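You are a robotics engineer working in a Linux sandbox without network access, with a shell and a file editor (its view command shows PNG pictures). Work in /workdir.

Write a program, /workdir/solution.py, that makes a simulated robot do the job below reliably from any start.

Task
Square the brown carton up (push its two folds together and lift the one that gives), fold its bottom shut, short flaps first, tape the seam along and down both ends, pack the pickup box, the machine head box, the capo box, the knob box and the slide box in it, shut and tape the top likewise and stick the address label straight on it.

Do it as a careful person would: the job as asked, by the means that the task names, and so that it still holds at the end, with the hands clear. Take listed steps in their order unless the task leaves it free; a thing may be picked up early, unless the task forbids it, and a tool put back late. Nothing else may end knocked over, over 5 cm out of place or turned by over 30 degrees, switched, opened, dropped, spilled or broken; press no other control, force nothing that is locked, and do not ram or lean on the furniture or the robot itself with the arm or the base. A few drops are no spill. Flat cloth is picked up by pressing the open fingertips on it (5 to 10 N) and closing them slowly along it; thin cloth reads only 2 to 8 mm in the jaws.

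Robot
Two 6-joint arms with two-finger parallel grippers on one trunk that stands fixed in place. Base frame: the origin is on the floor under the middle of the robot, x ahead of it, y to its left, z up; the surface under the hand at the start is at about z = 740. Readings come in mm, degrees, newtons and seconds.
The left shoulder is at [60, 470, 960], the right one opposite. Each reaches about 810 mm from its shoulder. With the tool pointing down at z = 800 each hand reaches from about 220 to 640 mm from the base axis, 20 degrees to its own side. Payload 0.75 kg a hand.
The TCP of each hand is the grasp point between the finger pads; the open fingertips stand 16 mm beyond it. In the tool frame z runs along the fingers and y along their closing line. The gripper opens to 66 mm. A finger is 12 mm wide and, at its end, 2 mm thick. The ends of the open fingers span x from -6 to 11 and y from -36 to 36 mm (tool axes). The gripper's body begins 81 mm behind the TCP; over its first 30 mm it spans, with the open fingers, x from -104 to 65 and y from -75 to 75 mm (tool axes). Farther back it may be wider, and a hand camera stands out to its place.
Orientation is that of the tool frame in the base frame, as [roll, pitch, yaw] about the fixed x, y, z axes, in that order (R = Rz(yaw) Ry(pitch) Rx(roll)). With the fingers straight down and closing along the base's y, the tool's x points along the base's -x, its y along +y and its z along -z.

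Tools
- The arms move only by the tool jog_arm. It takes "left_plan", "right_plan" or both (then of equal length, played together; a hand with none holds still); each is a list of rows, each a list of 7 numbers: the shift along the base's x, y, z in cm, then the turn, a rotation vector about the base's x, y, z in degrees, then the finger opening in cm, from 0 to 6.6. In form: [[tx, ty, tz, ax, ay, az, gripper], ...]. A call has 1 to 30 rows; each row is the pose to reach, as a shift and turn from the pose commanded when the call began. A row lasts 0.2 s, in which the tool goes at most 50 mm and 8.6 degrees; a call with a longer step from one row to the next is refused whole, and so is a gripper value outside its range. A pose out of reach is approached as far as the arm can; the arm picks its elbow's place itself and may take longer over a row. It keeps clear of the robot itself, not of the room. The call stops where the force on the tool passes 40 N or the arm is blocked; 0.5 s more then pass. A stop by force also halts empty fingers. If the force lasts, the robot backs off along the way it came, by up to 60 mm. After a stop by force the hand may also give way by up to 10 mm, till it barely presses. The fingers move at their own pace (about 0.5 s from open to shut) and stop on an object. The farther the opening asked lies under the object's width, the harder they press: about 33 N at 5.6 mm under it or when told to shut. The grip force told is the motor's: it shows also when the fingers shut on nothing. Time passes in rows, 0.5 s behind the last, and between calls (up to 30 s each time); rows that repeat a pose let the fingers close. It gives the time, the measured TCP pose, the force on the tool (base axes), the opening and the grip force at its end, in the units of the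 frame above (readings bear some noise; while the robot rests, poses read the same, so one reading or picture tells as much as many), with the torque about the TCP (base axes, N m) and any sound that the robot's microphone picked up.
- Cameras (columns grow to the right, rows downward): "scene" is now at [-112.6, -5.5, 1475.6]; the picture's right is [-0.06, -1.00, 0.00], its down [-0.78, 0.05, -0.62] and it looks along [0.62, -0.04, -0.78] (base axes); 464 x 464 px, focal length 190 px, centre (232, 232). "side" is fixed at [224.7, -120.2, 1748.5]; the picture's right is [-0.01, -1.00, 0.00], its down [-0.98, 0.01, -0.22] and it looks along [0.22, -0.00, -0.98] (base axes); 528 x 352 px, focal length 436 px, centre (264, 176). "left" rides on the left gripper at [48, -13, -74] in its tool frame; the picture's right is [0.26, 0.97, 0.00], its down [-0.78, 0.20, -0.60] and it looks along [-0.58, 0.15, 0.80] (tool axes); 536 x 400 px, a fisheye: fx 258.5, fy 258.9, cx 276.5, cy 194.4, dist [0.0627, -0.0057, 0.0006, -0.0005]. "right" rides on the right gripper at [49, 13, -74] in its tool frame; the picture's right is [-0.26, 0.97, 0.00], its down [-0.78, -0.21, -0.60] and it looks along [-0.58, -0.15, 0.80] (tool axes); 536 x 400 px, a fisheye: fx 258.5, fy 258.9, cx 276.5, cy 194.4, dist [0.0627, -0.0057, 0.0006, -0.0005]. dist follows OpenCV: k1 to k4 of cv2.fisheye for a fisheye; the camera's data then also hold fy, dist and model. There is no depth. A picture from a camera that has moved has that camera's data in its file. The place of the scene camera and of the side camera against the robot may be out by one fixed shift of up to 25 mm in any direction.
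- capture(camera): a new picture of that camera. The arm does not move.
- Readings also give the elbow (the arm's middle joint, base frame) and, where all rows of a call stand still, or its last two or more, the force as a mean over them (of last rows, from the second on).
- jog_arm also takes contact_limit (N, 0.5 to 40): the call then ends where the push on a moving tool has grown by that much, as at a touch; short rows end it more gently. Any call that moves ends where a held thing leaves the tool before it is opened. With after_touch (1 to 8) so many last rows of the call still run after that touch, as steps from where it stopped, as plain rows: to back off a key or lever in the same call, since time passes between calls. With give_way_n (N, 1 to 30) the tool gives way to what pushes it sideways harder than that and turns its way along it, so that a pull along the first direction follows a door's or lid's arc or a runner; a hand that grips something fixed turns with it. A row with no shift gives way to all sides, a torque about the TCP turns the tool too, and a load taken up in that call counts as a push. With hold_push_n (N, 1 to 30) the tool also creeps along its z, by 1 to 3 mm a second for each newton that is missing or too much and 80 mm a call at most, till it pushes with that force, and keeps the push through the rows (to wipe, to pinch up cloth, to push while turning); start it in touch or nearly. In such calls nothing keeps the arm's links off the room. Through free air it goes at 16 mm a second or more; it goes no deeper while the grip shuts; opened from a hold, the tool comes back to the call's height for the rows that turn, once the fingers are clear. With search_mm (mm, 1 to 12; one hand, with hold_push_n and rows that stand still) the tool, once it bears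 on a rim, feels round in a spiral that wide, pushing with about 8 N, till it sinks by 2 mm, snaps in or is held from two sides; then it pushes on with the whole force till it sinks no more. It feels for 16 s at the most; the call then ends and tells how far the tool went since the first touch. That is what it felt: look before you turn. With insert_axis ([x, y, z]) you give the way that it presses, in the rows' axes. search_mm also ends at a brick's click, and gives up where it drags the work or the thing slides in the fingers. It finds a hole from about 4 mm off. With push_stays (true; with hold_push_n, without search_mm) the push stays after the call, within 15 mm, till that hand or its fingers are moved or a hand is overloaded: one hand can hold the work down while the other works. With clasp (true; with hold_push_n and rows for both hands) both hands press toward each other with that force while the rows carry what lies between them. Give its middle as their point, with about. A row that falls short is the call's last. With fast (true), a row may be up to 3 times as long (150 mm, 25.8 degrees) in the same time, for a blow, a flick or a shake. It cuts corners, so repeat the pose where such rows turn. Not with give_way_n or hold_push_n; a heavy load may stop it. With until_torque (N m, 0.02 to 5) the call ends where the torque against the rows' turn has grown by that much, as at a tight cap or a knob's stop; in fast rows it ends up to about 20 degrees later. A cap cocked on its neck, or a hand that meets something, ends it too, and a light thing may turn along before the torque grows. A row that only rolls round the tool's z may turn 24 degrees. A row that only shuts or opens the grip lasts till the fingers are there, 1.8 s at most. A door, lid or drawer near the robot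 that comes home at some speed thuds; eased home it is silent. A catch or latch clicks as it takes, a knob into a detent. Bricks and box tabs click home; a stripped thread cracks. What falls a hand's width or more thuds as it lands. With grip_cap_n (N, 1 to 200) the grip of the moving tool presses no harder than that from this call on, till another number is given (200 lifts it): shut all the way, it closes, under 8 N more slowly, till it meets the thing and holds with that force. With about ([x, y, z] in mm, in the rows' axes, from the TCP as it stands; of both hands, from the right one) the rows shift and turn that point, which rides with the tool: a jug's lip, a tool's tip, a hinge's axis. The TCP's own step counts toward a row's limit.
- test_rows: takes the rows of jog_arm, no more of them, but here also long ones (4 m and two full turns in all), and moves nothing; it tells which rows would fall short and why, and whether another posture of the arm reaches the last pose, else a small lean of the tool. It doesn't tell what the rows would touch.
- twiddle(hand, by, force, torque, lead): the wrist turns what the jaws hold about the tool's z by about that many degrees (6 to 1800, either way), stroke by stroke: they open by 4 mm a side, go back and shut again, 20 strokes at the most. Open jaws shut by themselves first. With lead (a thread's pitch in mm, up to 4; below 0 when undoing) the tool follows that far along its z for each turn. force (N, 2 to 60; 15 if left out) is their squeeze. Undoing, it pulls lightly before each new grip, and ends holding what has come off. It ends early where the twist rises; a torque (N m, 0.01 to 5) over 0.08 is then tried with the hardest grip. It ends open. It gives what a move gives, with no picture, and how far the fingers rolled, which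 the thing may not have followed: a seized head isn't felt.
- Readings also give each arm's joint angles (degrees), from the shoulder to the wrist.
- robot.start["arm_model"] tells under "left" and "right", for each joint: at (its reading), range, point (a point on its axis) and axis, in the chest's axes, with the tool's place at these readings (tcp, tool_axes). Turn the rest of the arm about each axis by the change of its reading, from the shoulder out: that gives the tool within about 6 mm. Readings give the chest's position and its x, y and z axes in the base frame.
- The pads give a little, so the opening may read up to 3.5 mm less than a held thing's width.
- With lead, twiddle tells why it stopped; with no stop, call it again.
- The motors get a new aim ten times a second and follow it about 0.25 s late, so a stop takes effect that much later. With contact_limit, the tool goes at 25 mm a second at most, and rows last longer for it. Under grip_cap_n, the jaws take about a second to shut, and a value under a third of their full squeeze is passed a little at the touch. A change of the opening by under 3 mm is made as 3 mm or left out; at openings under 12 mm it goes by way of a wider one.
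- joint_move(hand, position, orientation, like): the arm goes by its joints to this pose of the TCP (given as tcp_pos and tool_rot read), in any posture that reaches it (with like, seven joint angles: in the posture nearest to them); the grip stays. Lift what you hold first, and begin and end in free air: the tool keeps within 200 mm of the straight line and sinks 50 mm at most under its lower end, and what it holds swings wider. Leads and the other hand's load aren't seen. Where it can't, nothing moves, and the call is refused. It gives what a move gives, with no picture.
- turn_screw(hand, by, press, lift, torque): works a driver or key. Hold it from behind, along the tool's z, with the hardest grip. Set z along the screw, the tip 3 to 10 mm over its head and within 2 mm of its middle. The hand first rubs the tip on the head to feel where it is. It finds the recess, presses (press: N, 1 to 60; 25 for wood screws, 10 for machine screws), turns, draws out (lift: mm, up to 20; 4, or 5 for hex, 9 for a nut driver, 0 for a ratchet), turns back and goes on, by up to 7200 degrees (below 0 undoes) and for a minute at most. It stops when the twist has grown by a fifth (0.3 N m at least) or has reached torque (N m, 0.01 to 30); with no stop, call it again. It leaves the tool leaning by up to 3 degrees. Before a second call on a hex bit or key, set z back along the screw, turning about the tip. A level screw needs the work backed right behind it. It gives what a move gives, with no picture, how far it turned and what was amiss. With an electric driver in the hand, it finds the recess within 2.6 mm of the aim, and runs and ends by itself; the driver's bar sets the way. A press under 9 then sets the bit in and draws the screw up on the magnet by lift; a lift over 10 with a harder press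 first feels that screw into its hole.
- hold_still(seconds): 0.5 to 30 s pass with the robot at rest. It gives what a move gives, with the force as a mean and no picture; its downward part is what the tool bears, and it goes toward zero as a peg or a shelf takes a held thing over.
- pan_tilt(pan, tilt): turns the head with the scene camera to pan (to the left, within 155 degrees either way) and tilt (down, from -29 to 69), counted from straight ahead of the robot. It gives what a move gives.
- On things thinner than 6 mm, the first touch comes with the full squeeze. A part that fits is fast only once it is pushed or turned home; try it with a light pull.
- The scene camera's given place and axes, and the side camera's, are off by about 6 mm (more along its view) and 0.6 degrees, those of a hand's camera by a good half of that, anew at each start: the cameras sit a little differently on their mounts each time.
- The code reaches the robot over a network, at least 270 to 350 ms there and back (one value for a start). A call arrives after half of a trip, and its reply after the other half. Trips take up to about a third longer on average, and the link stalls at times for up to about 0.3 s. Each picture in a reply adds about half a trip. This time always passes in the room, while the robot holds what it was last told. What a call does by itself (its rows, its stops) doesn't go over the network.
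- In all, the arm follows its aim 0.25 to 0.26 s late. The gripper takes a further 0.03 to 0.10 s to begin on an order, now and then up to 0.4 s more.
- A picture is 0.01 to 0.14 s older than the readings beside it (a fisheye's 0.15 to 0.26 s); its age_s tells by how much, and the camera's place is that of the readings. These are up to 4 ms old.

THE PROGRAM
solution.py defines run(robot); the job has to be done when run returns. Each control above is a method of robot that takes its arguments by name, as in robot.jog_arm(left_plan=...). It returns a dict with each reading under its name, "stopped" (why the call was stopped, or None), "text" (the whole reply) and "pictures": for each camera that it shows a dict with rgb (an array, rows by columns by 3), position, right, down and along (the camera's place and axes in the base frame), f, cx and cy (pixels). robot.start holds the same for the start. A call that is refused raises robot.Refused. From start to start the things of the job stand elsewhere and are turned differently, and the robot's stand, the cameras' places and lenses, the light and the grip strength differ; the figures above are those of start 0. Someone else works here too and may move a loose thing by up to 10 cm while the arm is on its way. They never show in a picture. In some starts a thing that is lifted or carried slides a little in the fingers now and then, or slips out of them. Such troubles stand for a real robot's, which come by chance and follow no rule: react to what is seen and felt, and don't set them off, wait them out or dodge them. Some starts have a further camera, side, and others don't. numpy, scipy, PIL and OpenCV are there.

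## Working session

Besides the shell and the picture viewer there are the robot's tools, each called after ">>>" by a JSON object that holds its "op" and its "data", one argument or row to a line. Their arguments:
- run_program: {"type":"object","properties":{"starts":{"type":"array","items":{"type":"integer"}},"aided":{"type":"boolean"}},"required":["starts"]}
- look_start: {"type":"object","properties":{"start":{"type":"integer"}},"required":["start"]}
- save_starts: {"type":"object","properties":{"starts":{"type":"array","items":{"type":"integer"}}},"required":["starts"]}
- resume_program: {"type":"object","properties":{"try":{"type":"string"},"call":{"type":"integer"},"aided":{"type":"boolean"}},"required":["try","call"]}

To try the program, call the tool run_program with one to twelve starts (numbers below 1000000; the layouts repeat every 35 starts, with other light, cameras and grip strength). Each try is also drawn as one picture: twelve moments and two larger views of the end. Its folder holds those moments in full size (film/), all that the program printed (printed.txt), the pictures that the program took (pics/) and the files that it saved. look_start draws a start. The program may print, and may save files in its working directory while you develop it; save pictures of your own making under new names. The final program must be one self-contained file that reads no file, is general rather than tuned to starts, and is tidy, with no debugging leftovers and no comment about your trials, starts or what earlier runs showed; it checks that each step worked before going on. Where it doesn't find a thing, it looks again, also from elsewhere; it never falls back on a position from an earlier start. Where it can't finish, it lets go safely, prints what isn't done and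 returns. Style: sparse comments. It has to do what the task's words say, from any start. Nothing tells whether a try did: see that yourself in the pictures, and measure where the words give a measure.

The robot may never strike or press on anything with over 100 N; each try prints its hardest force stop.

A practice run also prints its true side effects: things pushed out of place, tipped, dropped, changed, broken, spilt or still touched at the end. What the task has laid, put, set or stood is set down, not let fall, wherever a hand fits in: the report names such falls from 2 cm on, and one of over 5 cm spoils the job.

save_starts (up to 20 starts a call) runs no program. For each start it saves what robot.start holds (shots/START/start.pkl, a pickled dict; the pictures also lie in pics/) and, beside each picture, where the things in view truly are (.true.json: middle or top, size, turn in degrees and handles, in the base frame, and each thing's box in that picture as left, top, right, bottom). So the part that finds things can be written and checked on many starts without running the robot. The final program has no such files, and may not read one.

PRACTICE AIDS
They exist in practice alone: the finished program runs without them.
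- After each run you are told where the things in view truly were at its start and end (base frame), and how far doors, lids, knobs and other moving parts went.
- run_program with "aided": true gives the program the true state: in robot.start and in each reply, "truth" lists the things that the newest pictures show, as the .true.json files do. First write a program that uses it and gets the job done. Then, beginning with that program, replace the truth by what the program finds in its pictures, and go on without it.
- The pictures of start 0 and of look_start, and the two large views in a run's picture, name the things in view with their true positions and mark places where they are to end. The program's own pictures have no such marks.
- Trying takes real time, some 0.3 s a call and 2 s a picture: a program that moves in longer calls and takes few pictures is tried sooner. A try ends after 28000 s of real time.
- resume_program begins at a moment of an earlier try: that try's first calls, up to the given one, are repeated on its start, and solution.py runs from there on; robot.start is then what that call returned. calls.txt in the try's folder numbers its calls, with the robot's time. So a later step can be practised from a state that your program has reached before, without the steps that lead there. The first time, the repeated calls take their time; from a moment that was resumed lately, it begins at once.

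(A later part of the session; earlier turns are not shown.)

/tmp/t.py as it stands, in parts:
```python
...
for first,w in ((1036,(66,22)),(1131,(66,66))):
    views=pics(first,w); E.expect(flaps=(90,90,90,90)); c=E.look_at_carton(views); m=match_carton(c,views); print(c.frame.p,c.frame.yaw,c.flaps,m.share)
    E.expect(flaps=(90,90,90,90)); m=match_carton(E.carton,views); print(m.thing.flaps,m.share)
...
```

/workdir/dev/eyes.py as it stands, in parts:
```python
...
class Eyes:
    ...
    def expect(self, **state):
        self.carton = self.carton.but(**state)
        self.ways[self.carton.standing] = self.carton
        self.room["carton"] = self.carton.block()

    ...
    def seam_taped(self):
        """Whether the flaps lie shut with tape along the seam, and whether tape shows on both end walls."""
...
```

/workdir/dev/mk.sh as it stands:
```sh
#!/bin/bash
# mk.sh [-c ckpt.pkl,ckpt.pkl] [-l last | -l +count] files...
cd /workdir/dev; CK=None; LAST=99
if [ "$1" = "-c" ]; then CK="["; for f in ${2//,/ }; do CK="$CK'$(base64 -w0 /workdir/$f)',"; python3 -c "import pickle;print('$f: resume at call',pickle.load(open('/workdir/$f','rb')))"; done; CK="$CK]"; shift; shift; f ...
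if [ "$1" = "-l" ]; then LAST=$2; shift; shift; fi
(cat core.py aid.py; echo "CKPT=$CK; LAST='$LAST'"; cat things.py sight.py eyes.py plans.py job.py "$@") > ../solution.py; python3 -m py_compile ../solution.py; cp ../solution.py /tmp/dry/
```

View /workdir/v/a.png

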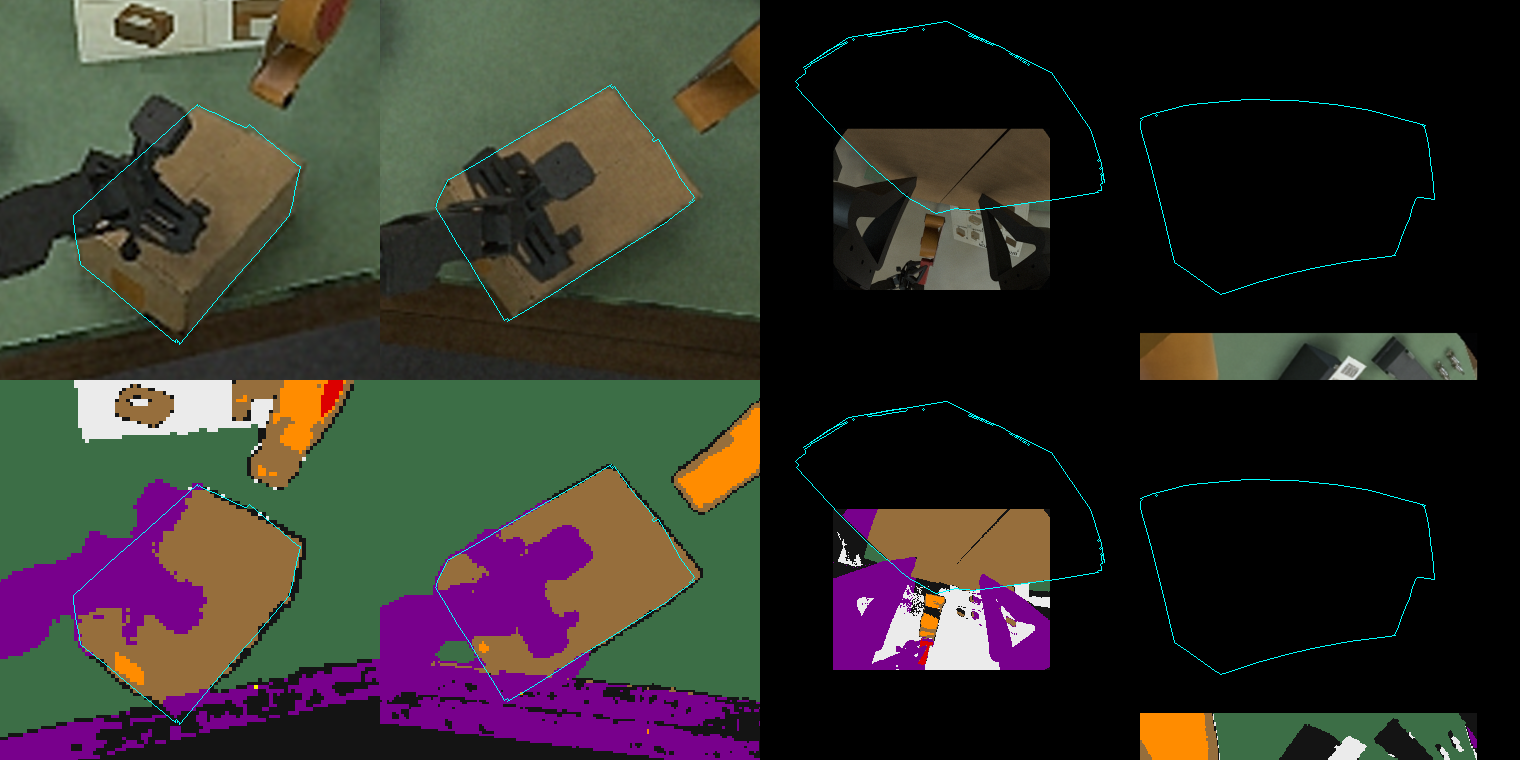

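```bash
cd /workdir; cat dev/sight.py; cat dev/things.py
```

```text
# ---------------------------------------------------------------- pictures

BARE, BROWN, ORANGE, RED, YELLOW, BLUE, GREEN, PALE, DARK, HIDDEN = range(10)
# Chroma against the table's green: red minus green, yellow minus blue.
HUES = np.array([(BARE, 0, 0), (BROWN, .115, .09), (BROWN, .15, .13), (BROWN, .17, .2), (ORANGE, .23, .3), (ORANGE, .28, .4),
                 (RED, .25, .12), (RED, .42, .23), (YELLOW, .1, .24), (YELLOW, .16, .4), (BLUE, -.03, -.2), (GREEN, -.11, .01),
                 (DARK, .085, .045), (PALE, .07, .02), (PALE, .055, -.06), (PALE, .04, -.1)], np.float32)
FINGER = np.array([(-9, -2, 19), (-9, 6, 19), (-30, 40, -45), (-40, -12, -80), (26, 44, -75), (26, -6, -75), (14, 4, 19)], float)


def votes(own, behind=(BARE,)):
    """For each kind of pixel: 1 where it shows a thing, -1 where it shows what can only lie behind it."""
    table = np.zeros(10, np.float32)
    table[list(own)], table[list(behind)] = 1, -1
    return table


def table_tint(rgb):
    pixels = rgb[::2, ::2].reshape(-1, 3) + 4.0
    r, g, b = pixels.T
    return np.median(pixels[(r < 0.95 * g) & (b < 0.88 * g) & (r > 0.7 * g) & (g > 60)], axis=0)


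def sample(image, pixels, how=cv2.INTER_NEAREST):
    spots = pixels.reshape(len(pixels), -1, 2).astype(np.float32)
    return cv2.remap(image, spots, None, how).reshape(pixels.shape[:-1] + image.shape[2:])


class View:
    """A picture, its pixels sorted by colour, with its camera."""

    def __init__(self, name, picture, tint):
        self.name = name
        u, _, vt = np.linalg.svd(np.stack([picture["right"], picture["down"], picture["along"]], 1))
        self.given = self.pose = Pose(picture["position"], u @ vt)
        self.f, self.c = V(picture["f"], picture.get("fy", picture["f"])), V(picture["cx"], picture["cy"]) - 0.5
        self.k = np.array(picture["dist"], float) if picture.get("model") == "fisheye" else None
        self.colour = ((picture["rgb"] + 4.0) / tint).astype(np.float32)
        r, g, b = cv2.split(cv2.GaussianBlur(self.colour, (0, 0), 0.7))
        light = r + g + b
        hue = np.dstack([(r - g) / light, (r + g - 2 * b) / light / 1.732])
        nearest = np.argmin([((hue - known) ** 2).sum(2) for known in HUES[:, 1:]], axis=0)
        self.kind = HUES[nearest, 0].astype(np.uint8)
        self.kind[(self.kind == PALE) & (light < 3) | (light < 1.0)] = DARK
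        # White print on green has the table's hue.
        self.kind[cv2.morphologyEx((self.kind == GREEN).astype(np.uint8), cv2.MORPH_CLOSE, np.ones((7, 7))) > 0] = GREEN
        self.dim = (self.kind == DARK) | (self.kind == BARE) & (light < 1.6)

    def bulge(self, t):
        t2 = t * t
        return 1 + t2 * (self.k[0] + t2 * (self.k[1] + t2 * (self.k[2] + t2 * self.k[3])))

    def project(self, points):
        X = (np.asarray(points, float) - self.pose.p) @ self.pose.R
        if self.k is None:
            return X[..., :2] / np.maximum(X[..., 2:], 30) * self.f + self.c
        r = np.maximum(np.hypot(X[..., 0], X[..., 1]), 1e-9)
        t = np.arctan2(r, X[..., 2])
        return X[..., :2] * (t * self.bulge(np.minimum(t, 1.6)) / r)[..., None] * self.f + self.c

    def ground(self):
        """Where each pixel's ray meets the table's plane."""
        slopes = (np.dstack(np.indices(self.kind.shape)[::-1]) - self.c) / self.f
        if self.k is not None:
            t, r = np.linspace(0, 1.5, 200), np.linalg.norm(slopes, axis=2, keepdims=True) + 1e-9
            slopes *= np.interp(r, t * self.bulge(t), np.tan(t)) / r
        rays = slopes @ self.pose.R.T[:2] + self.pose.R[:, 2]
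        return self.pose.p + rays * (self.pose.p[2] - TABLE) / np.maximum(-rays[..., 2:], 0.05)

    def zoom(self, points):
        """Pixels to the millimetre."""
        return self.f[0] / np.linalg.norm(points - self.pose.p, axis=-1)

    def hide(self, balls, outlines=()):
        """Mark the dark pixels that may show the robot itself."""
        mask = np.zeros_like(self.kind)
        for ball, pixel in zip(balls, self.project(balls[:, :3])):
            if (ball[:3] - self.pose.p) @ self.pose.R[:, 2] > ball[3]:
                cv2.circle(mask, tuple(pixel.astype(int).tolist()), int((ball[3] + 18) * self.zoom(ball[:3]) * 1.15), 1, -1)
        for outline in outlines:
            cv2.fillPoly(mask, [cv2.convexHull(self.project(edge_points(outline[None])[0]).astype(np.int32))], 1)
        self.kind[(mask > 0) & self.dim] = HIDDEN

    def shadow(self, faces, scale=1):
        """The pixels that some faces cover."""
        mask = np.zeros(np.multiply(self.kind.shape, scale), np.uint8)
        points, along = edge_points(faces)
        corners = (self.project(points - along / 2) + 0.5) * scale - 0.5
        for polygon in np.round(corners * 16).astype(np.int32).reshape(len(faces), -1, 2):
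            cv2.fillPoly(mask, [polygon], 1, shift=4)
        return mask

    def cover(self, faces, vote):
        """By how many pixels a shape covers more of its colour than of the background."""
        return cv2.calcHist([self.kind], [0], self.shadow(faces), [10], [0, 10]).ravel() @ vote

    def edges(self, faces, vote, reach):
        """Pair the points on a shape's outline with the edges seen near them.
        Gives their numbers, normals, edge pixels and weights, and the weight of those that the picture belies."""
        points, along = edge_points(faces)
        pixels = self.project(points)
        within = np.all((pixels > 4) & (pixels < V(*self.kind.shape[::-1]) - 5), axis=1)
        if not within.any():
            return None
        step = (self.project(points + along * 0.01) - pixels) * 100
        length = np.linalg.norm(step, axis=1) + 1e-9
        normal = step[:, ::-1] * V(1, -1) / length[:, None]
        beside = sample(self.shadow(faces, 3), (pixels[:, None] + normal[:, None] * V(-0.8, -3.5, 0.8, 3.5)[:, None]) * 3 + 1)
        beside = beside.reshape(-1, 2, 2).any(2)
        index = np.flatnonzero(within & (beside[:, 0] != beside[:, 1]))
        if not len(index):
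            return None
        pixels, normal = pixels[index], normal[index] * np.where(beside[index, :1], 1, -1)
        weight = np.minimum(length[index] / 10, 1.5)
        scale = np.clip(1.7 * self.zoom(points[index]), 1, 3)[:, None]
        reach = int(round(reach * np.median(scale)))
        line = lambda t: pixels[:, None] + normal[:, None] * t[..., None]
        seen = sample(vote[self.kind], line(np.arange(-reach - 4, reach + 5)))
        runs = np.lib.stride_tricks.sliding_window_view(seen, 4, axis=1).mean(2)
        inner, outer = runs[:, :-5], runs[:, 5:]
        merit = np.where((inner > 0.45) & (outer < -0.7), inner - outer - np.abs(np.arange(-reach, reach + 1)) * 0.03, -9)
        found, at = merit.max(1) > -9, merit.argmax(1) - reach
        belied = ~found & ((inner[:, reach] < -0.7) | (outer[:, reach] > 0.7))
        colours = sample(self.colour, line(at[:, None] + np.arange(-2.5, 3)), cv2.INTER_LINEAR)
        colours -= colours[:, -1:]
        share = np.clip((colours * colours[:, :1]).sum(2) / ((colours[:, :1] ** 2).sum(2) + 1e-6), 0, 1)
        edge = line((at + np.clip(share.sum(1) - 3, -1.2, 1.2))[:, None])[:, 0]
        return index[found], (normal / scale)[found], edge[found], weight[found], weight[belied].sum()


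def fit(model, spread, views, reaches=(16, 9, 5, 3, 3), start=None):
    """Match shapes to their outlines in some views. model(x) gives the shapes as (faces, votes) and may move the views;
    spread is how far each x is likely to be from zero. Gives x and the weights of the outline that is met and missed."""
    x = np.zeros(len(spread)) if start is None else start / spread
    for reach in reaches:
        shapes, pairs, missed = model(x * spread), [], 0.0
        firsts = np.cumsum([0] + [faces.size * 2 for faces, _ in shapes])
        for view in views:
            found = [(first, view.edges(*shape, reach)) for first, shape in zip(firsts, shapes)]
            found = [(first + edges[0], *edges[1:]) for first, edges in found if edges]
            if found:
                missed += sum(edges[4] for edges in found)
                pairs.append((view, *(np.concatenate(column) for column in list(zip(*found))[:4])))
        if not pairs:
            return x * spread, 0.0, 0.0

        def gaps(x):
            points = np.vstack([edge_points(faces)[0] for faces, _ in model(x * spread)])
            return np.concatenate([((view.project(points[index]) - edge) * normal).sum(1) for view, index, normal, edge, _ in pairs])

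        gap, weight = gaps(x), np.concatenate([pair[4] for pair in pairs])
        slope = np.column_stack([(gaps(x + nudge) - gap) * 1e3 for nudge in np.eye(len(x)) * 1e-3])
        step = np.zeros(len(x))
        for soft in (reach / 1.5, reach / 3, reach / 4):
            heavy = slope.T * weight / (1 + ((gap + slope @ step) / soft) ** 2)
            step = -np.linalg.solve(heavy @ slope + np.eye(len(x)), heavy @ gap + x)
        x = x + step
    near = np.abs(gap + slope @ step) < 1.8
    model(x * spread)
    return x * spread, weight[near].sum(), missed + weight[~near].sum()


# ---------------------------------------------------------------- the things

LONG, WIDE, HIGH, FLAP, CARD = 122.0, 82.0, 101.0, 81.0, 3.3
INNER = V(120, 80)
BOXES = {"pickup box": V(88, 52, 38), "machine head box": V(96, 52, 32), "capo box": V(78, 42, 26),
         "knob box": V(56, 40, 28), "slide box": V(72, 32, 32)}
LABEL, FEEDER = V(114, 76, 0), V(118, 120, 75)
ROLL, ROLLER, HANDLE, TAIL = V(34.5, 8, 0), V(141, -50, 0), V(-52, -18.4, 0), V(-126, -18.4, 0)
# The gun rests on its side; after a fall, it may stand on either edge or lie on its other side.
GUN_RESTS = (Pose(), Pose(EZ * 20, Ry(-20.5) @ Rx(-90)), Pose(EZ * 16, Ry(-6) @ Rx(90)), Pose(EZ * -4, Rx(180)))
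# Where both hands can work on the standing carton, and the heights of its rim when it is bottom up and upright.
WORK, BOTTOM_UP, UPRIGHT = place(378, -182, TABLE, -52), HIGH + FLAP, HIGH + CARD / 2
INWARD = (EX, -EX, EY, -EY)


def cuboid(size):
    ring = np.array([(1, 1, 1), (1, -1, 1), (-1, -1, 1), (-1, 1, 1)])
    return np.array([np.roll(ring, k, 1) * side for k in range(3) for side in (1, -1)]) * np.divide(size, 2)


def drum(centre, radius, height):
    stave = cuboid((2 * radius, 0.4 * radius, height))[:4]
    return np.vstack([place(*centre, yaw) @ stave for yaw in np.arange(8) * 22.5])


def edge_points(faces, count=6):
    """Points round each face, and the directions of the edges that they lie on."""
    along = (np.roll(faces, -1, 1) - faces)[:, :, None] / count + np.zeros((count, 1))
    return (faces[:, :, None] + along * (np.arange(count)[:, None] + 0.5)).reshape(-1, 3), along.reshape(-1, 3)


class Carton:
    """Lying, its frame is on the table under the lowest wall and its open end is toward -y.
    Standing, its frame is in the middle of the upper rim. The flaps are those of the open end."""

    def __init__(self, frame, standing=False, skew=90.0, flaps=(0, 0, 0, 0), floored=False):
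        self.frame, self.standing, self.skew, self.floored = frame, standing, skew, floored
        self.flaps = np.array(flaps, float)

    def but(self, **state):
        return Carton(**{**vars(self), **state})

    @property
    def rim(self):
        if self.standing:
            return self.frame
        return self.frame @ Pose((INNER[1] * cosd(self.skew), -HIGH / 2, CARD + INNER[1] * sind(self.skew)), Rx(90))

    def faces(self):
        """Walls and flaps as rectangles, in the base frame."""
        across = INNER[1] * V(cosd(self.skew), sind(self.skew), 0)
        corner = lambda i, j: EX * INNER[0] * i + across * j
        hinges = [(corner(-1, 1), corner(-1, -1)), (corner(1, -1), corner(1, 1)),
                  (corner(-1, -1), corner(1, -1)), (corner(1, 1), corner(-1, 1))]
        faces = []
        for k, (a, b) in enumerate(hinges):
            inward, drop = np.cross(EZ, unit(b - a)), EZ * (4 if k < 2 else 0)
            a, b = a - inward * CARD / 2, b - inward * CARD / 2
            faces.append([a - drop, b - drop, b + drop - EZ * HIGH, a + drop - EZ * HIGH])
            for base, up, angle in ((-drop, EZ, self.flaps[k]), (drop - EZ * HIGH, -EZ, 90 * self.floored)):
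                out = FLAP * (up * cosd(angle) + inward * sind(angle))
                c, d = a + base + unit(b - a) * 3, b + base - unit(b - a) * 3
                faces.append([c, d, d + out, c + out])
        return self.rim @ np.array(faces)

    def skin(self):
        faces = self.faces()
        normal = np.cross(faces[:, 1] - faces[:, 0], faces[:, 2] - faces[:, 1])[:, None]
        normal *= CARD / 2 / np.linalg.norm(normal, axis=2, keepdims=True)
        return np.vstack([faces + normal, faces - normal])

    def sweep(self, way, skip=0):
        """Points all over the carton as it goes along with a way's poses."""
        points = way[0].inv() @ edge_points(self.faces())[0]
        return np.vstack([pose @ points for pose in dense(way, 40, 15)[skip:]])

    def block(self):
        points = self.frame.inv() @ self.faces().reshape(-1, 3)
        low, high = points.min(0), points.max(0)
        return self.frame @ Pose((low + high) / 2), high - low + 4


def on_flap(k, angle, radius, along=0.0, off=5.0):
    """A point over the outer face of a flap, in the rim's frame."""
    inward = INWARD[k]
    hinge = -inward * LONG - EZ * 4 + EY * along if k < 2 else -inward * WIDE + EX * along
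    return hinge + radius * (EZ * cosd(angle) + inward * sind(angle)) + off * (EZ * sind(angle) - inward * cosd(angle))


def gun_shape():
    """The roll and the handle; the tape on its way, and the roller."""
    return (np.vstack([drum(ROLL, 53.6, 49), cuboid((129, 20, 30)) + V(-90, -18, -1)]),
            np.vstack([place(107, -13, 0, -61.3) @ cuboid((106, 1, 48)), drum(ROLLER, 11, 48)]))


def gun_at(x, z, tilt):
    """The tape gun with its roller at a place over the seam, in the rim's frame."""
    R = np.stack([-EZ, EX, -EY], 1) @ Rz(-tilt)
    return Pose(V(x, 0, z) - R @ ROLLER, R)
```

```bash
cd /workdir; cat dev/eyes.py
```

```text
# ---------------------------------------------------------------- finding the things

CARTON_VOTES, FINGER_VOTES = votes([BROWN], (BARE, PALE)), votes([DARK, HIDDEN], range(DARK))
LABEL_VOTES, GUN_VOTES = votes([PALE], (BARE, DARK, BROWN, ORANGE)), votes([RED, ORANGE])
BOX_KINDS = dict(zip(BOXES, (DARK, RED, BLUE, YELLOW, GREEN)))
# The looks of things: their parts as (faces, votes).
FLAT = [(Carton(Pose((-WIDE, 0, 0)), skew=2).skin(), CARTON_VOTES)]
GUN = [(gun_shape()[0], GUN_VOTES)]
WHOLE_GUN = [(np.vstack(gun_shape()), votes([RED, ORANGE, BROWN], (BARE, PALE)))]
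STICKER = [(cuboid(LABEL)[:1], LABEL_VOTES)]
DISPENSER = STICKER + [(cuboid(FEEDER) + V(26, 0, -FEEDER[2] / 2), votes([DARK]))]
FINGERTIP = np.array([(-1.5, 0, 16), (8.7, 0.2, 16), (14.8, 15.5, -16), (-12.2, 2.7, -16)])
GRID = np.dstack(np.meshgrid(np.arange(150.0, 900, 5), np.arange(-950.0, 700, 5), [0.0], indexing="ij"))
CAMERAS = ("scene", "side", "left", "right")
# How far the cameras' mounts, and the arms' joints and feet, may be off.
ERRORS = np.r_[[12, 12, 12, .5, .5, .5] * 2, [1.5, 1.5, 1.5, .25, .25, .25] * 2, [.8, .8, .8, 2.5, 2.5, 2.5, 4, 4, 4] * 2]


def slid(pose, x):
    return pose @ place(x[0], x[1], 0, x[2])


def posed(pose, parts):
    return [(pose @ faces, vote) for faces, vote in parts]


def box_looks(name, size, behind=(BARE,)):
    return [(cuboid(size), votes([BOX_KINDS[name]], behind))]


def both_fingers(points, opening):
    return np.array([(points + EY * opening / 2) * V(1, side, 1) for side in (1, -1)])


def cells(points):
    return (points[..., 1::-1] - GRID[0, 0, 1::-1]) / 5


def charted(chart, points):
    return sample(chart.astype(np.uint8), cells(points)) > 0


def patch(points):
    """The convex part of the map that some points span."""
    return cv2.fillPoly(np.zeros(GRID.shape[:2], np.uint8), [cv2.convexHull(np.round(cells(points)).astype(np.int32))], 1) > 0


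def tally(views, vote, z):
    """A map of the table: the mean vote of the views on each point at a height."""
    total, count = 0.0, 0.5
    for view in views:
        kind = sample(view.kind + 1, view.project(GRID + EZ * z))
        total = total + np.r_[0, vote][kind]
        count = count + ((kind > 0) & (kind != HIDDEN + 1))
    return total / count


def empty(views, points):
    """Which points some view looks through to the bare table."""
    bare = lambda view: cv2.erode((view.kind == BARE).astype(np.uint8), np.ones((3, 3)))
    return sum(sample(bare(view), view.project(points)) for view in views) > len(views) // 12


def peaks(chart, size, among):
    """The places on a map that stand out as blobs of a size, the clearest first."""
    chart = ndimage.gaussian_filter(chart, size / 25) - ndimage.gaussian_filter(np.maximum(chart, 0), size / 7)
    tops = among & (chart == ndimage.maximum_filter(chart, int(size / 8)))
    return GRID[tops][np.argsort(-chart[tops])]


class Match:
    """Where a thing was found, and how much of its outline the pictures bear out and belie."""

    def __init__(self, thing, met, missed):
        self.thing, self.met, self.missed = thing, met, missed
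        self.score, self.share = met - missed, met / (met + missed + 1)


def best(matches):
    return max(matches, key=lambda match: match.score, default=Match(None, 0, 0))


def locate(parts, guesses, views, reaches=(16, 9, 5, 3, 3)):
    """The best match of a thing that rests on something, from some first guesses."""
    def match(guess, reaches):
        x, met, missed = fit(lambda x: posed(slid(guess, x), parts), V(25, 25, 15), views, reaches)
        return Match(slid(guess, x), met, missed)
    if len(guesses) > 1:
        cover = lambda guess: sum(view.cover(*part) for view in views for part in posed(guess, parts))
        guesses = sorted(guesses, key=cover, reverse=True)[:max(2, len(guesses) // 3)]
        guesses = [best(match(guess, reaches[:-1]) for guess in guesses).thing]
    return match(guesses[0], reaches)


def in_hand(parts, tool, hold, views, spread):
    """How a held thing has settled between the fingers: the tool in its frame."""
    moved = lambda x: hold @ Pose(x[:3], turn(x[3:])).inv()
    x, met, missed = fit(lambda x: posed(tool @ moved(x).inv(), parts), spread, views, (16, 12, 9, 5, 3, 3))
    return Match(moved(x), met, missed)


def printed(box, size, views):
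    """Whether a box's top shows white print on black, as no shadow does."""
    top = box @ (np.array([list(product(np.linspace(-0.4, 0.4, 20), np.linspace(-0.4, 0.4, 10), [0.5]))]) * size)
    shares = (np.bincount(sample(view.kind + 1, view.project(top))[0], minlength=11)[1:] / 200 for view in views)
    return any(share[PALE] > 0.08 and share[DARK:].sum() > 0.3 and share[PALE:].sum() > 0.85 for share in shares)


def varied(carton, x):
    return Carton(slid(carton.frame, x), carton.standing, np.clip(carton.skew + x[3], 1, 130), carton.flaps + x[4:], carton.floored)


def leeway(carton):
    """How far the carton's place, skew and flaps may differ from what is expected."""
    return V(20, 20, 8, 1e-3 if carton.floored else 5, *[12 if carton.skew > 60 else 1e-3] * 4)


def match_carton(carton, views):
    x, met, missed = fit(lambda x: [(varied(carton, x).skin(), CARTON_VOTES)], leeway(carton), views, (16, 10, 6, 4, 3, 3))
    return Match(varied(carton, x), met, missed)


def brown_covered(carton, views):
    skin = carton.skin()
    return sum(view.cover(skin, CARTON_VOTES) / (np.count_nonzero(view.kind == BROWN) + 3000) for view in views)


def grope_for_carton(carton, views):
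    """A first guess at a carton that is far from what was expected."""
    merit = lambda x: brown_covered(varied(carton, x), views) - np.abs(x).sum() / 5000
    x, steps = np.zeros(8), np.diag([30, 30, 8, 12, 15, 15, 15, 15])
    for span in (4, 4, 3, 2):
        for k in range(8):
            if leeway(varied(carton, x))[k] > 1:
                tries = [x + steps[k] * n for n in range(-2 * span, 2 * span + 1) if k > 2 or abs(n) <= span]
                x = max((y for y in tries if np.all(np.abs(carton.flaps + y[4:] - 30) < 75)), key=merit, default=x)
        steps = steps * 0.7
    return varied(carton, x)


class Eyes:
    def __init__(self, rig):
        self.rig, self.room, self.arms = rig, rig.room, {arm.name: arm for arm in rig.arms}
        pictures = rig.robot.start["pictures"]
        self.tints = {name: table_tint(picture["rgb"]) for name, picture in pictures.items()}
        self.fixed = [name for name in CAMERAS[:2] if name in pictures]
        self.lens = {name: arm.raw.inv() @ V(*pictures[name]["position"]) for name, arm in self.arms.items()}
        self.mounts, self.errors = {name: Pose() for name in CAMERAS}, np.zeros(len(ERRORS))
        self.nominal = dict(self.mounts)
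        self.boxes, self.sizes, self.ways = {}, dict(BOXES), {}
        self.carton = self.last_seen = self.label = self.gun = self.top = self.free = None
        self.aside = np.zeros(3)

    # -- cameras

    def see(self, *names):
        views = []
        for name in names or (*self.fixed, *self.arms):
            view = View(name, self.rig.robot.capture(camera=name)["pictures"][name], self.tints[name])
            fingers, arm = (), self.arms.get(name)
            if arm:
                view.q, view.opening, view.tool = arm.q_now, arm.width, arm.raw
                fingers = arm.now @ both_fingers(FINGER, arm.width)
            self.seat(view)
            view.hide(np.vstack([other.balls(other.q_now)[:11 if other is arm else None] for other in self.rig.arms]), fingers)
            if self.top is not None:
                self.hide_floor(view)
            views.append(view)
        return views

    def hide_floor(self, view):
        ground = view.ground()
        view.kind[(view.kind == BROWN) & (ground[..., 0] < 420) & ~charted(self.top, ground)] = HIDDEN

    def seat(self, view):
        view.pose = view.given @ self.mounts[view.name]
        if view.name in self.arms:
            arm = self.arms[view.name]
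            view.pose = arm.true(view.q) @ arm.fk(view.q).inv() @ view.pose

    def facing(self, arm, eye, target, roll):
        """The tool pose that puts a hand's camera at a point, with the target clear of the fingers."""
        sight = Pose(self.lens[arm.name], axes(V(-0.3, 0.08 * arm.side, 0.95), x=EX))
        return Pose(eye, axes(target - eye, x=-EZ) @ Rz(roll)) @ sight.inv()

    def aim(self, arm, target, eyes):
        rolls = (0, 30, -30, 60, -60, 90, -90, 135, -135, 180)
        self.rig.begin(arm, [[[self.facing(arm, eye, target, roll)]] for eye in eyes for roll in rolls], 66)

    def stand_back(self, *arms):
        for arm in arms or self.rig.arms:
            eye = (V(340, 240, 1090) if arm.side > 0 else V(330, -560, 1130)) + self.aside
            if np.linalg.norm(arm.aim @ self.lens[arm.name] - eye) > 45 or arm.grip < 66:
                self.aim(arm, WORK.p + EZ * 90, [eye, eye + V(-30, 30 * arm.side, 20)])

    def lost(self, name):
        """The next look will be from elsewhere."""
        self.aside = Rz(self.rig.dice.uniform(0, 360)) @ V(70, 0, 0)
        return Mishap(f"the {name} isn't to be seen")

    # -- the survey

    def survey(self):
        """Find the things, the errors of the arms and cameras, and the free room."""
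        self.room.update(low=(Pose((500, 0, 760)), (600, 2000, 200)), tall=(Pose((850, 0, 870)), (440, 2000, 280)),
                         side=(Pose((300, -830, 1000)), (2000, 200, 1000)))
        self.stand_back()
        for _ in range(3):
            views = self.see()
            self.find_table(views[:len(self.fixed)])
            flat = best(self.search(FLAT, TABLE, 260, views[:len(self.fixed)], range(-120, 60, 30), reaches=(36, 20, 12, 8, 5, 3))).thing
            for arm in self.rig.arms:
                far = V(470, 170, TABLE) if arm.side > 0 else V(520, -560, TABLE)
                near, between, last = (flat.p + (far - flat.p) * share for share in (0.1, 0.5, 0.9))
                views += self.tour(arm, [near, between if arm.side > 0 else (flat.p + V(450, 100, TABLE)) / 2, last])
                self.stand_back(arm)
            if self.take_stock(views, flat):
                del self.room["low"], self.room["tall"], self.room["side"]
                return
        raise Trouble("not all things of the job are to be seen")

    def tour(self, arm, targets):
        """Pictures from a hand in many postures."""
        low, high = (V(200, -40, 990), V(500, 380, 1130)) if arm.side > 0 else (V(200, -620, 990), V(520, -60, 1130))
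        other, dice, views = self.rig.other(arm), self.rig.dice, []
        for _ in range(400):
            eye, target = dice.uniform(low, high), targets[len(views) % len(targets)]
            if len(views) < 9 and np.linalg.norm(eye - target) < 480:
                pose = self.facing(arm, eye, target, 100 * len(views) + dice.uniform(-40, 40))
                cost, _, path = self.rig.choose(arm, [[[pose]]], (), other.balls(other.q))
                if cost < 8:
                    self.rig.travel(arm, path[0], 66)
                    views += self.see(arm.name)
        return views

    def find_table(self, views):
        bare = ndimage.binary_opening(tally(views, votes([BARE], ()), TABLE) > 0.3, iterations=2)
        patches = ndimage.label(bare)[0]
        large = bare & (np.bincount(patches.ravel())[patches] > 300)
        if not large.any():
            raise Trouble("the table isn't to be seen")
        self.top = patch(GRID[large])
        # The table's right end stands against a wall.
        self.room["wall"] = (Pose((300, min(GRID[large][:, 1].min(), -720) - 110, 1000)), (2000, 200, 1000))

    def search(self, parts, z, size, views, yaws, anchor=np.zeros(3), among=True, count=1, reaches=(16, 9, 5, 3, 3)):
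        """Matches of a thing all over the table. Its first part has a blob of some size at the anchor."""
        spots = peaks(tally(views, parts[0][1], z + anchor[2]), size, self.top & among)[:count]
        return [locate(parts, [place(*spot[:2], z, yaw) @ Pose(-anchor * V(1, 1, 0)) for yaw in yaws], views, reaches) for spot in spots]

    def find_mount(self, views):
        """Where a hand's camera sits against its fingertips."""
        views = [copy(view) for view in views]

        def model(x):
            for view in views:
                view.pose = view.tool.inv() @ view.given @ Pose(x[:3], turn(x[3:]))
            return [(both_fingers(FINGERTIP, views[0].opening), FINGER_VOTES)]
        x = fit(model, V(5, 5, 5, .15, .15, .15), views, (9, 5, 3, 2, 1))[0]
        return Pose(x[:3], turn(x[3:]))

    def calibrate(self, views, things, reaches):
        """Fit the errors of the cameras and arms together with the places of some things, each a (pose, parts)."""
        def model(x):
            for name, k in zip(CAMERAS, range(0, 24, 6)):
                self.mounts[name] = self.nominal[name] @ Pose(x[k:k + 3], turn(x[k + 3:k + 6]))
            for arm, k in zip(self.rig.arms, (24, 33)):
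                arm.offset, arm.shift = x[k:k + 6], x[k + 6:k + 9]
            for view in views:
                self.seat(view)
            return sum((posed(slid(pose, x[42 + 3 * k:]), parts) for k, (pose, parts) in enumerate(things)), [])
        x, met, missed = fit(model, np.r_[ERRORS, [20, 20, 5] * len(things)], views, reaches,
                             np.r_[self.errors, [0, 0, 0] * len(things)])
        self.errors = x[:42]
        return Match([slid(thing[0], x[42 + 3 * k:]) for k, thing in enumerate(things)], met, missed)

    def take_stock(self, views, flat):
        for name in self.arms:
            self.nominal[name] = self.find_mount([view for view in views if view.name == name][::2])
        for attempt in range(6):
            self.errors = ERRORS * self.rig.dice.normal(size=len(ERRORS)) * min(attempt, 0.8)
            match = self.calibrate(views, [(flat, FLAT)], (70, 50, 35, 20, 12, 8, 4))
            if match.share > 0.87:
                break
        else:
            return False
        flat, = match.thing
        self.find_table(views)
        self.carton = self.last_seen = Carton(flat @ Pose((-WIDE, 0, 0)), skew=2)
        self.expect()
        found = [self.search_gun(views), self.search_label(views)]
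        if min(match.share for match in found) < 0.5:
            return False
        self.put_gun(found[0].thing)
        self.put_label(found[1].thing)
        found += [self.search_box(name, BOXES[name], views) for name in BOXES]
        if min(match.share for match in found) < 0.5:
            return False
        looks = [FLAT, GUN, STICKER] + [box_looks(name, size) for name, size in BOXES.items()]
        whole = self.calibrate(views, list(zip([flat] + [match.thing for match in found], looks)), (10, 5, 3, 3))
        flat, gun, label, *boxes = whole.thing
        self.expect(frame=flat @ Pose((-WIDE, 0, 0)))
        self.put_gun(gun)
        self.put_label(label)
        for name, box in zip(BOXES, boxes):
            self.put_box(name, box)
        log('stock', round(whole.share, 2), [(round(m.met), round(m.missed)) for m in found])
        if whole.share > 0.75:
            self.map_clutter(views)
        return whole.share > 0.75

    def map_clutter(self, views):
        """All that isn't seen to be empty, and is none of the job's things, is to be kept off."""
        top = ndimage.binary_erosion(self.top, iterations=3)
        self.free = top & (empty(views, GRID + EZ * TABLE) | self.under(("carton", "gun", "feeder", *BOXES), 24))
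        solid, points = ndimage.binary_opening(top & ~self.free)[::2, ::2], [np.zeros((1, 3))]
        for height in range(5, 280, 10):
            level = GRID[::2, ::2] + EZ * (TABLE + height)
            solid = solid & ~empty(views, level)
            points.append(level[ndimage.binary_opening(solid, np.ones((2, 2)))])
        self.room.clutter = cKDTree(np.vstack(points))
        self.free |= ~top & np.roll(self.free, -5, axis=0)

    def under(self, names, margin):
        """The part of the map that some of the room's blocks stand on."""
        return np.any([np.all(np.abs(pose.inv() @ GRID)[..., :2] < np.divide(size, 2)[:2] + margin, axis=2)
                       for name, (pose, size) in self.room.items() if name.startswith(names)], axis=0)

    def besides(self, *names):
        region = ndimage.binary_erosion(self.top, iterations=3) if self.free is None else ndimage.binary_dilation(self.free, iterations=4)
        return region & ~self.under(names, 5)

    # -- the gun and the label

    def put_gun(self, gun):
        self.gun = gun
        self.room.update({"gun": (gun @ Pose(ROLL), (108, 108, 58)), "gun handle": (gun @ Pose((0, -35, 0)), (310, 58, 40))})

    def search_gun(self, views, parts=GUN, rest=Pose()):
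        roll, among = rest @ ROLL + EZ * 20, self.besides("feeder", *BOXES) & (GRID[..., 1] < 100)
        spots = peaks(tally(views, GUN_VOTES, TABLE + 29 + roll[2]), 110, self.top & among)[:2]
        match = best(locate(posed(rest, parts), [place(*spot[:2], TABLE + 29, yaw) @ Pose(-roll * V(1, 1, 0))], views)
                     for spot in spots for yaw in range(0, 360, 30))
        return Match(match.thing and match.thing @ rest, match.met, match.missed)

    def look_at_gun(self, least=0.55):
        match = locate(GUN, [self.gun], self.see(*self.fixed, "right"))
        check('gun', match)
        if match.share > least and match.met > 15:
            self.put_gun(match.thing)
            return self.gun
        return None

    def find_gun(self):
        """The gun, however it has come to rest."""
        last = self.gun
        if last.R[2, 2] > 0.999 and self.look_at_gun(0.75) and self.gun.gap(last)[0] < 20:
            return self.gun
        views = self.hunt(V(*last.p[:2], TABLE), [self.arms["right"]])
        rested = [self.search_gun(views, WHOLE_GUN, rest) for rest in GUN_RESTS]
        # It may also lean on something, or hang over the table's edge.
        free = [(rest.thing, in_hand(WHOLE_GUN, rest.thing, Pose(), views, V(15, 15, 15, 10, 10, 15))) for rest in rested if rest.thing]
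        match = best(Match(gun @ fitted.thing.inv(), fitted.met, fitted.missed) for gun, fitted in free)
        log('   rests', [(round(m.met), round(m.missed)) for m in rested], [(round(m.met), round(m.missed)) for _, m in free])
        if rested[0].share > max(0.6, match.share - 0.08):
            match = rested[0]
        check('gun', match, match.thing and match.thing.R[2])
        if match.share < 0.5 or match.met < 25:
            raise self.lost("tape gun")
        self.put_gun(match.thing)
        return self.gun

    def gun_in_hand(self, arm, hold, views=None):
        views = views or self.see()
        slipped = lambda angle: in_hand(WHOLE_GUN, arm.now, hold @ Pose(R=Ry(angle)), views, V(6, 2, 6, 2.5, 8, 2.5))
        match = slipped(0)
        if match.share < 0.6:
            match = best([match, *map(slipped, (-20, 20, -40, 40, -60, 60))])
        check('gun', Match(arm.now @ match.thing.inv(), match.met, match.missed), hold.gap(match.thing))
        return match.thing if match.share > 0.5 else hold

    def put_label(self, label):
        self.label = label
        self.room["feeder"] = (label @ Pose((14, 0, -37)), (142, 120, 76))

    def search_label(self, views):
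        match = best(self.search(DISPENSER, TABLE + FEEDER[2], 90, views, range(-90, 91, 30), among=self.besides("gun"), count=6))
        return locate(STICKER, [match.thing], views, (5, 3, 3)) if match.thing else match

    def look_at_label(self):
        views = self.see()
        match = locate(STICKER, [self.label], views)
        if match.share < 0.6:
            match = best([match, self.search_label(views)])
        check('label', match)
        if match.share < 0.5:
            raise self.lost("label")
        self.put_label(match.thing)
        return self.label

    def label_on_feeder(self):
        match = locate(STICKER, [self.label], self.see(), (5, 3, 3))
        check('label', match, 0)
        return match.share > 0.6 and match.met > 15

    def label_on_carton(self, spot):
        match = locate(STICKER, [spot], self.see())
        check('label', match, (spot.inv() @ match.thing).p, (spot.inv() @ match.thing).yaw)
        return match.share > 0.5

    # -- the boxes

    def put_box(self, name, box):
        self.boxes[name] = place(*box.p[:2], TABLE + self.sizes[name][2] / 2, box.yaw)
        self.room[name] = (self.boxes[name], self.sizes[name])

    def search_box(self, name, size, views, among=True):
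        dark = BOX_KINDS[name] == DARK
        among = among & self.besides("feeder", "gun", *(other for other in self.boxes if dark and other != name))
        matches = self.search(box_looks(name, size), TABLE + size[2] / 2, BOXES[name][0], views, range(0, 180, 30),
                              EZ * size[2] / 4, among, 20 if dark else 3)
        return best(match for match in matches if not dark or printed(match.thing, size, views) or match.share > 0.9)

    def find_box(self, name, views, reach=0, least=4):
        """Whether a box is where it was, or else within some reach of that place on any of its sides."""
        size, last = self.sizes[name], self.boxes[name]
        match = locate(box_looks(name, size), [last], views)
        if BOX_KINDS[name] == DARK and printed(match.thing, size, views):
            # Its outline doesn't show against other dark things.
            match = Match(match.thing, match.met, match.missed / 4)
        doubtful = match.missed > 0.4 * match.met + 3
        among = (np.linalg.norm((GRID - last.p)[..., :2], axis=2) < reach) & (GRID[..., 0] < 800)
        for order in ([0, 1, 2], [0, 2, 1], [1, 2, 0]) if doubtful and reach else ():
            other = self.search_box(name, BOXES[name][order], views, among)
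            if other.share > 0.6 and other.score > max(least, 1.15 * match.score):
                match, size = other, BOXES[name][order]
        check(name, match, size)
        if doubtful and not reach:
            return False
        if match.share > 0.55 and match.met > 4:
            self.sizes[name] = size
            self.put_box(name, match.thing)
        return match.share > 0.55 or match.missed < 3

    def look_at_boxes(self, views=None):
        views = views or self.see()
        for name in [name for name in reversed(BOXES) if name in self.boxes and not self.find_box(name, views)]:
            views = self.hunt(self.boxes[name].p, self.rig.arms)
            if not any(self.find_box(name, views, reach) for reach in (160, np.inf)):
                raise self.lost(name)

    def hunt(self, target, arms):
        """Pictures of the place where a thing was, also from near by."""
        views = []
        self.stand_back()
        for arm in arms:
            eyes = [target + unit(arm.shoulder - target) * V(far, far, 0) + self.aside + EZ * 330 for far in (100, 180, 260, 340, 20)]
            with suppress(Mishap):
                self.aim(arm, target, eyes)
                views += self.see(arm.name)
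            self.stand_back(arm)
        return views + self.see()

    def look_at_box(self, name, arm):
        return self.boxes[name] if self.find_box(name, self.see(*self.fixed, arm.name), 160, 18) else None

    def box_in_hand(self, name, arm, hold):
        match = in_hand(box_looks(name, self.sizes[name], (BARE, BROWN)), arm.now, hold, self.see(*self.fixed, arm.name),
                        V(8, 1, 8, 1.5, 8, 1.5))
        check(name, Match(arm.now @ match.thing.inv(), match.met, match.missed), hold.gap(match.thing))
        return match.thing if match.share > 0.7 and match.met > 12 else hold

    def box_in_carton(self, name):
        """Whether a box that has slipped out over the carton lies in it."""
        rim = self.carton.frame
        if np.any(np.abs(rim.inv() @ self.boxes[name].p)[:2] > INNER + 30):
            return False
        views, inside = self.hunt(rim.p, self.rig.arms[1:])[:1], patch(rim @ cuboid((*2 * INNER, 0))[0])
        shown = [ndimage.uniform_filter(tally(views, votes([BOX_KINDS[name]], ()), TABLE + z), 5)[inside].max() for z in (30, 70)]
        log('in carton', name, shown)
        return max(shown) > 0.3

    # -- the carton

    def expect(self, **state):
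        self.carton = self.carton.but(**state)
        self.ways[self.carton.standing] = self.carton
        self.room["carton"] = self.carton.block()

    def search_carton(self, way, views):
        """A first guess at the carton anywhere on the table, lying or standing in some way."""
        spot = peaks(tally(views, CARTON_VOTES, TABLE + 80), 240, self.top)[0]
        frame = way.frame + (spot - way.block()[0].p) * V(1, 1, 0)
        return max((way.but(frame=frame.turned(EZ * yaw, spot)) for yaw in range(-90, 91, 15)),
                   key=lambda guess: brown_covered(guess, views))

    def look_at_carton(self, views=None):
        views = views or self.see()
        match = match_carton(self.carton, views)
        for k, guess in enumerate((self.carton, self.last_seen, *self.ways.values())):
            if match.share < (0.9 if k < 2 else 0.78):
                other = match_carton(grope_for_carton(guess if k < 2 else self.search_carton(guess, views), views), views)
                gain = brown_covered(other.thing, views) - brown_covered(match.thing, views)
                log('    alt', k, round(gain, 3), round(other.share, 2), round(match.share, 2))
                match = other if gain > 0.015 and other.share > match.share - 0.03 else match
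        check('carton', match, views)
        if match.share < 0.6:
            raise self.lost("carton")
        self.carton = self.last_seen = match.thing
        self.expect()
        return self.carton

    def seam_taped(self):
        """Whether the flaps lie shut with tape along the seam, and whether tape shows on both end walls."""
        views = self.see()
        carton = self.look_at_carton(views)
        strips = [(EZ, [(x + dx, y, 2) for dx in range(-20, 21, 5) for y in (-10, 10)]) for x in (-95, -45, 0, 45, 95)]
        strips += [(EX * end, [(end * (LONG + 2), y, z) for y in range(-12, 13, 4) for z in (-15, -20, -25)]) for end in (1, -1)]

        def contrast(view, points):
            """How much more orange a strip is than the card on both sides of it."""
            colour = sample(view.colour, view.project(carton.frame @ (points + EY * V(0, -50, 50)[:, None, None]))) + 1e-3
            strip, *sides = np.median(np.log(colour[..., 0] / colour[..., 2]), axis=1)
            return strip - max(sides)
        shown = [max((contrast(view, points) for view in views if unit(carton.frame.inv() @ view.pose.p - points[0]) @ normal > 0.15),
                     default=0) for normal, points in strips]
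        log('TAPE', [round(float(s), 2) for s in shown], carton.flaps)
        return carton.flaps[2:].min() > 68 and min(shown[:5]) > 0.22, min(shown[5:]) > 0.09
```

```bash
cd /workdir; cat >> /tmp/t.py <<'E'
    if first!=1036:
        E.expect(flaps=(90,90,90,90)); print(E.seam_taped())
E
python3 /tmp/t.py 1131 2>&1 | tail -8; cat runs/110_start109/printed.txt | head -40
```

```text
    alt 0 -0.001 0.89 0.88
    alt 1 -0.002 0.88 0.88
[ 377.5 -173.3  842.6] -52.23447994819621 [90.  86.  76.  84.9] 0.8835795320112355
[90.  86.  76.  85.3] 0.8816277267627773
    alt 0 0.001 0.89 0.88
    alt 1 0.001 0.88 0.88
TAPE [0.86, 0.88, 0.83, 0.71, 0.69, 0.5, 0.99] [90.  86.  76.  85.3]
(np.True_, np.True_)
trying again: the long flaps aren't pressed down
trying again: the long flaps aren't pressed down
trying again: the long flaps aren't pressed down
trying again: the long flaps aren't pressed down
trying again: the long flaps aren't pressed down
trying again: the long flaps aren't pressed down
trying again: the long flaps aren't pressed down
trying again: the tape doesn't take
trying again: the long flaps aren't pressed down
trying again: the long flaps aren't pressed down
trying again: the long flaps aren't pressed down
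trying again: the long flaps aren't pressed down
trying again: the long flaps aren't pressed down
Stopped: the seam isn't taped. Not done: tape the top, stick the label on.
```

View /workdir/v/a.png

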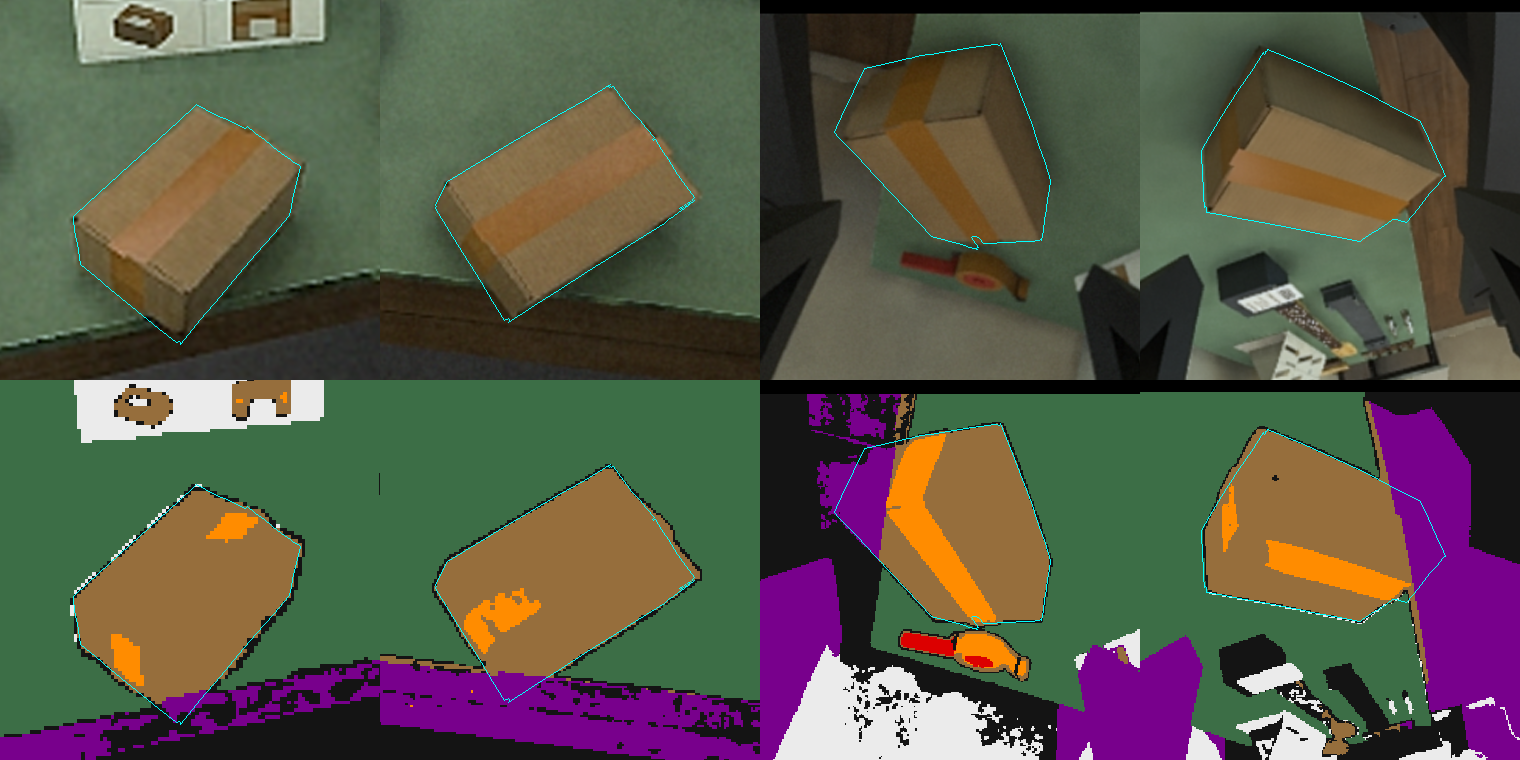

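```bash
cd /workdir; sed -i 's/1e-3 if carton.floored else 5/1.5 if carton.floored else 5/' dev/eyes.py; cat dev/rp.py | head -50; sed -i 's/print(c.frame.p,c.frame.yaw,c.flaps,m.share)/print(c.frame.p,c.frame.yaw,c.skew,c.flaps,m.share)/' /tmp/t.py; bash dev/mk.sh stub.py; python3 /tmp/t.py 1131 2>&1 | tail -12
```

```text
# offline replay helpers
import sys,glob,pickle,json,runpy,base64,os,numpy as np,cv2
from PIL import Image
os.chdir('/tmp/dry')
G=runpy.run_path('/tmp/dry/solution.py')['run'].__globals__; globals().update(G)
class Replay:
    Refused=Exception
    def __init__(s,name):
        s.run=sorted(glob.glob('/workdir/runs/'+name+'*'))[0]; f=open(s.run+'/looks.pkl','rb'); L=[]
        while True:
            try: L.append(pickle.load(f))
            except EOFError: break
        P=sorted(glob.glob(s.run+'/pics/*.png'),key=lambda p:(int(p.split('/')[-1].split('_')[0]),p)); P=[p for p in P if '/000_' not in p]
        s.L={l[0]:(*l[1:],p) for l,p in zip(L[::-1],P[::-1])}; s.start={}
    def job(s,ck):
        G['CKPT']=base64.b64encode(open(f'{s.run}/ck_{ck}.pkl','rb').read()); s.J=restore(s); return s.J
    def capture(s,camera):
        c,R,T,p=s.L[s.at]; d=json.load(open(p[:-3]+'json')); d['rgb']=np.array(Image.open(p).convert('RGB'))
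        return {'pictures':{c:d}}
    def views(s,*ns):
        out=[]; s.T={}
        for n in ns:
            s.at=n; c,R,T,p=s.L[n]
            if R:
                for a in s.J.rig.arms: a.read(R); a.q=a.q_now
            s.T.update({t['name']:t for t in T or []}); out+=s.J.eyes.see(c)
        return out
    def batch(s,n):
        ns=[n]
        while ns[0]-1 in s.L and s.L[ns[0]-1][0] not in [s.L[k][0] for k in ns]: ns.insert(0,ns[0]-1)
        return s.views(*ns)
PAL=np.array([(60,110,70),(150,110,60),(255,140,0),(220,0,0),(255,255,0),(0,80,255),(0,255,0),(235,235,235),(20,20,20),(120,0,140)],np.uint8)
def draw(views,shapes=(),at=None,half=110,kinds=True,size=400,both=False):
    rows=[]
    for mode in ((0,1) if both else (int(kinds),)):
      ims=[]
      for v in views:
        im=PAL[v.kind] if mode else np.clip(v.colour*np.array([90,110,85]),0,255).astype(np.uint8)
        c=v.project(at) if at is not None else np.array(im.shape[1::-1])/2; h=half*(v.zoom(at) if at is not None else 1); k=size/2/h
        M=np.array([[k,0,size/2-k*c[0]],[0,k,size/2-k*c[1]]]); im=cv2.warpAffine(im,M,(size,size),flags=cv2.INTER_NEAREST if mode else cv2.INTER_CUBIC)
        for faces,col in zip(shapes,[(0,255,255),(255,0,255),(255,255,255)]):
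            p,al=edge_points(faces); px=(v.project(p-al/2)-c)*k+size/2; m=np.zeros((size,size),np.uint8)
            for poly in px.reshape(len(faces),-1,2): cv2.fillPoly(m,[np.round(poly).astype(np.int32)],1)
            cv2.drawContours(im,cv2.findContours(m,cv2.RETR_LIST,cv2.CHAIN_APPROX_NONE)[0],-1,col,1)
        ims.append(im)
      rows.append(np.hstack(ims))
    Image.fromarray(np.vstack(rows)).save('/workdir/v/a.png')
[ 378.6 -175.1  842.6] -52.2559236684366 91.28072395746247 [90.  89.1 82.6 79.6] 0.8923602033377493
[90.  89.5 85.1 78.7] 0.8977907950143409
[ 379.8 -176.4  842.6] -52.52166842919945 92.45210271244136 [90.  84.8 83.3 85.3] 0.9217234513139823
[90.  85.  83.9 85.4] 0.9271235246742701
TAPE [0.86, 0.87, 0.85, 0.68, 0.67, 0.47, 0.99] [90.  85.  83.9 85.4]
(np.True_, np.True_)
```

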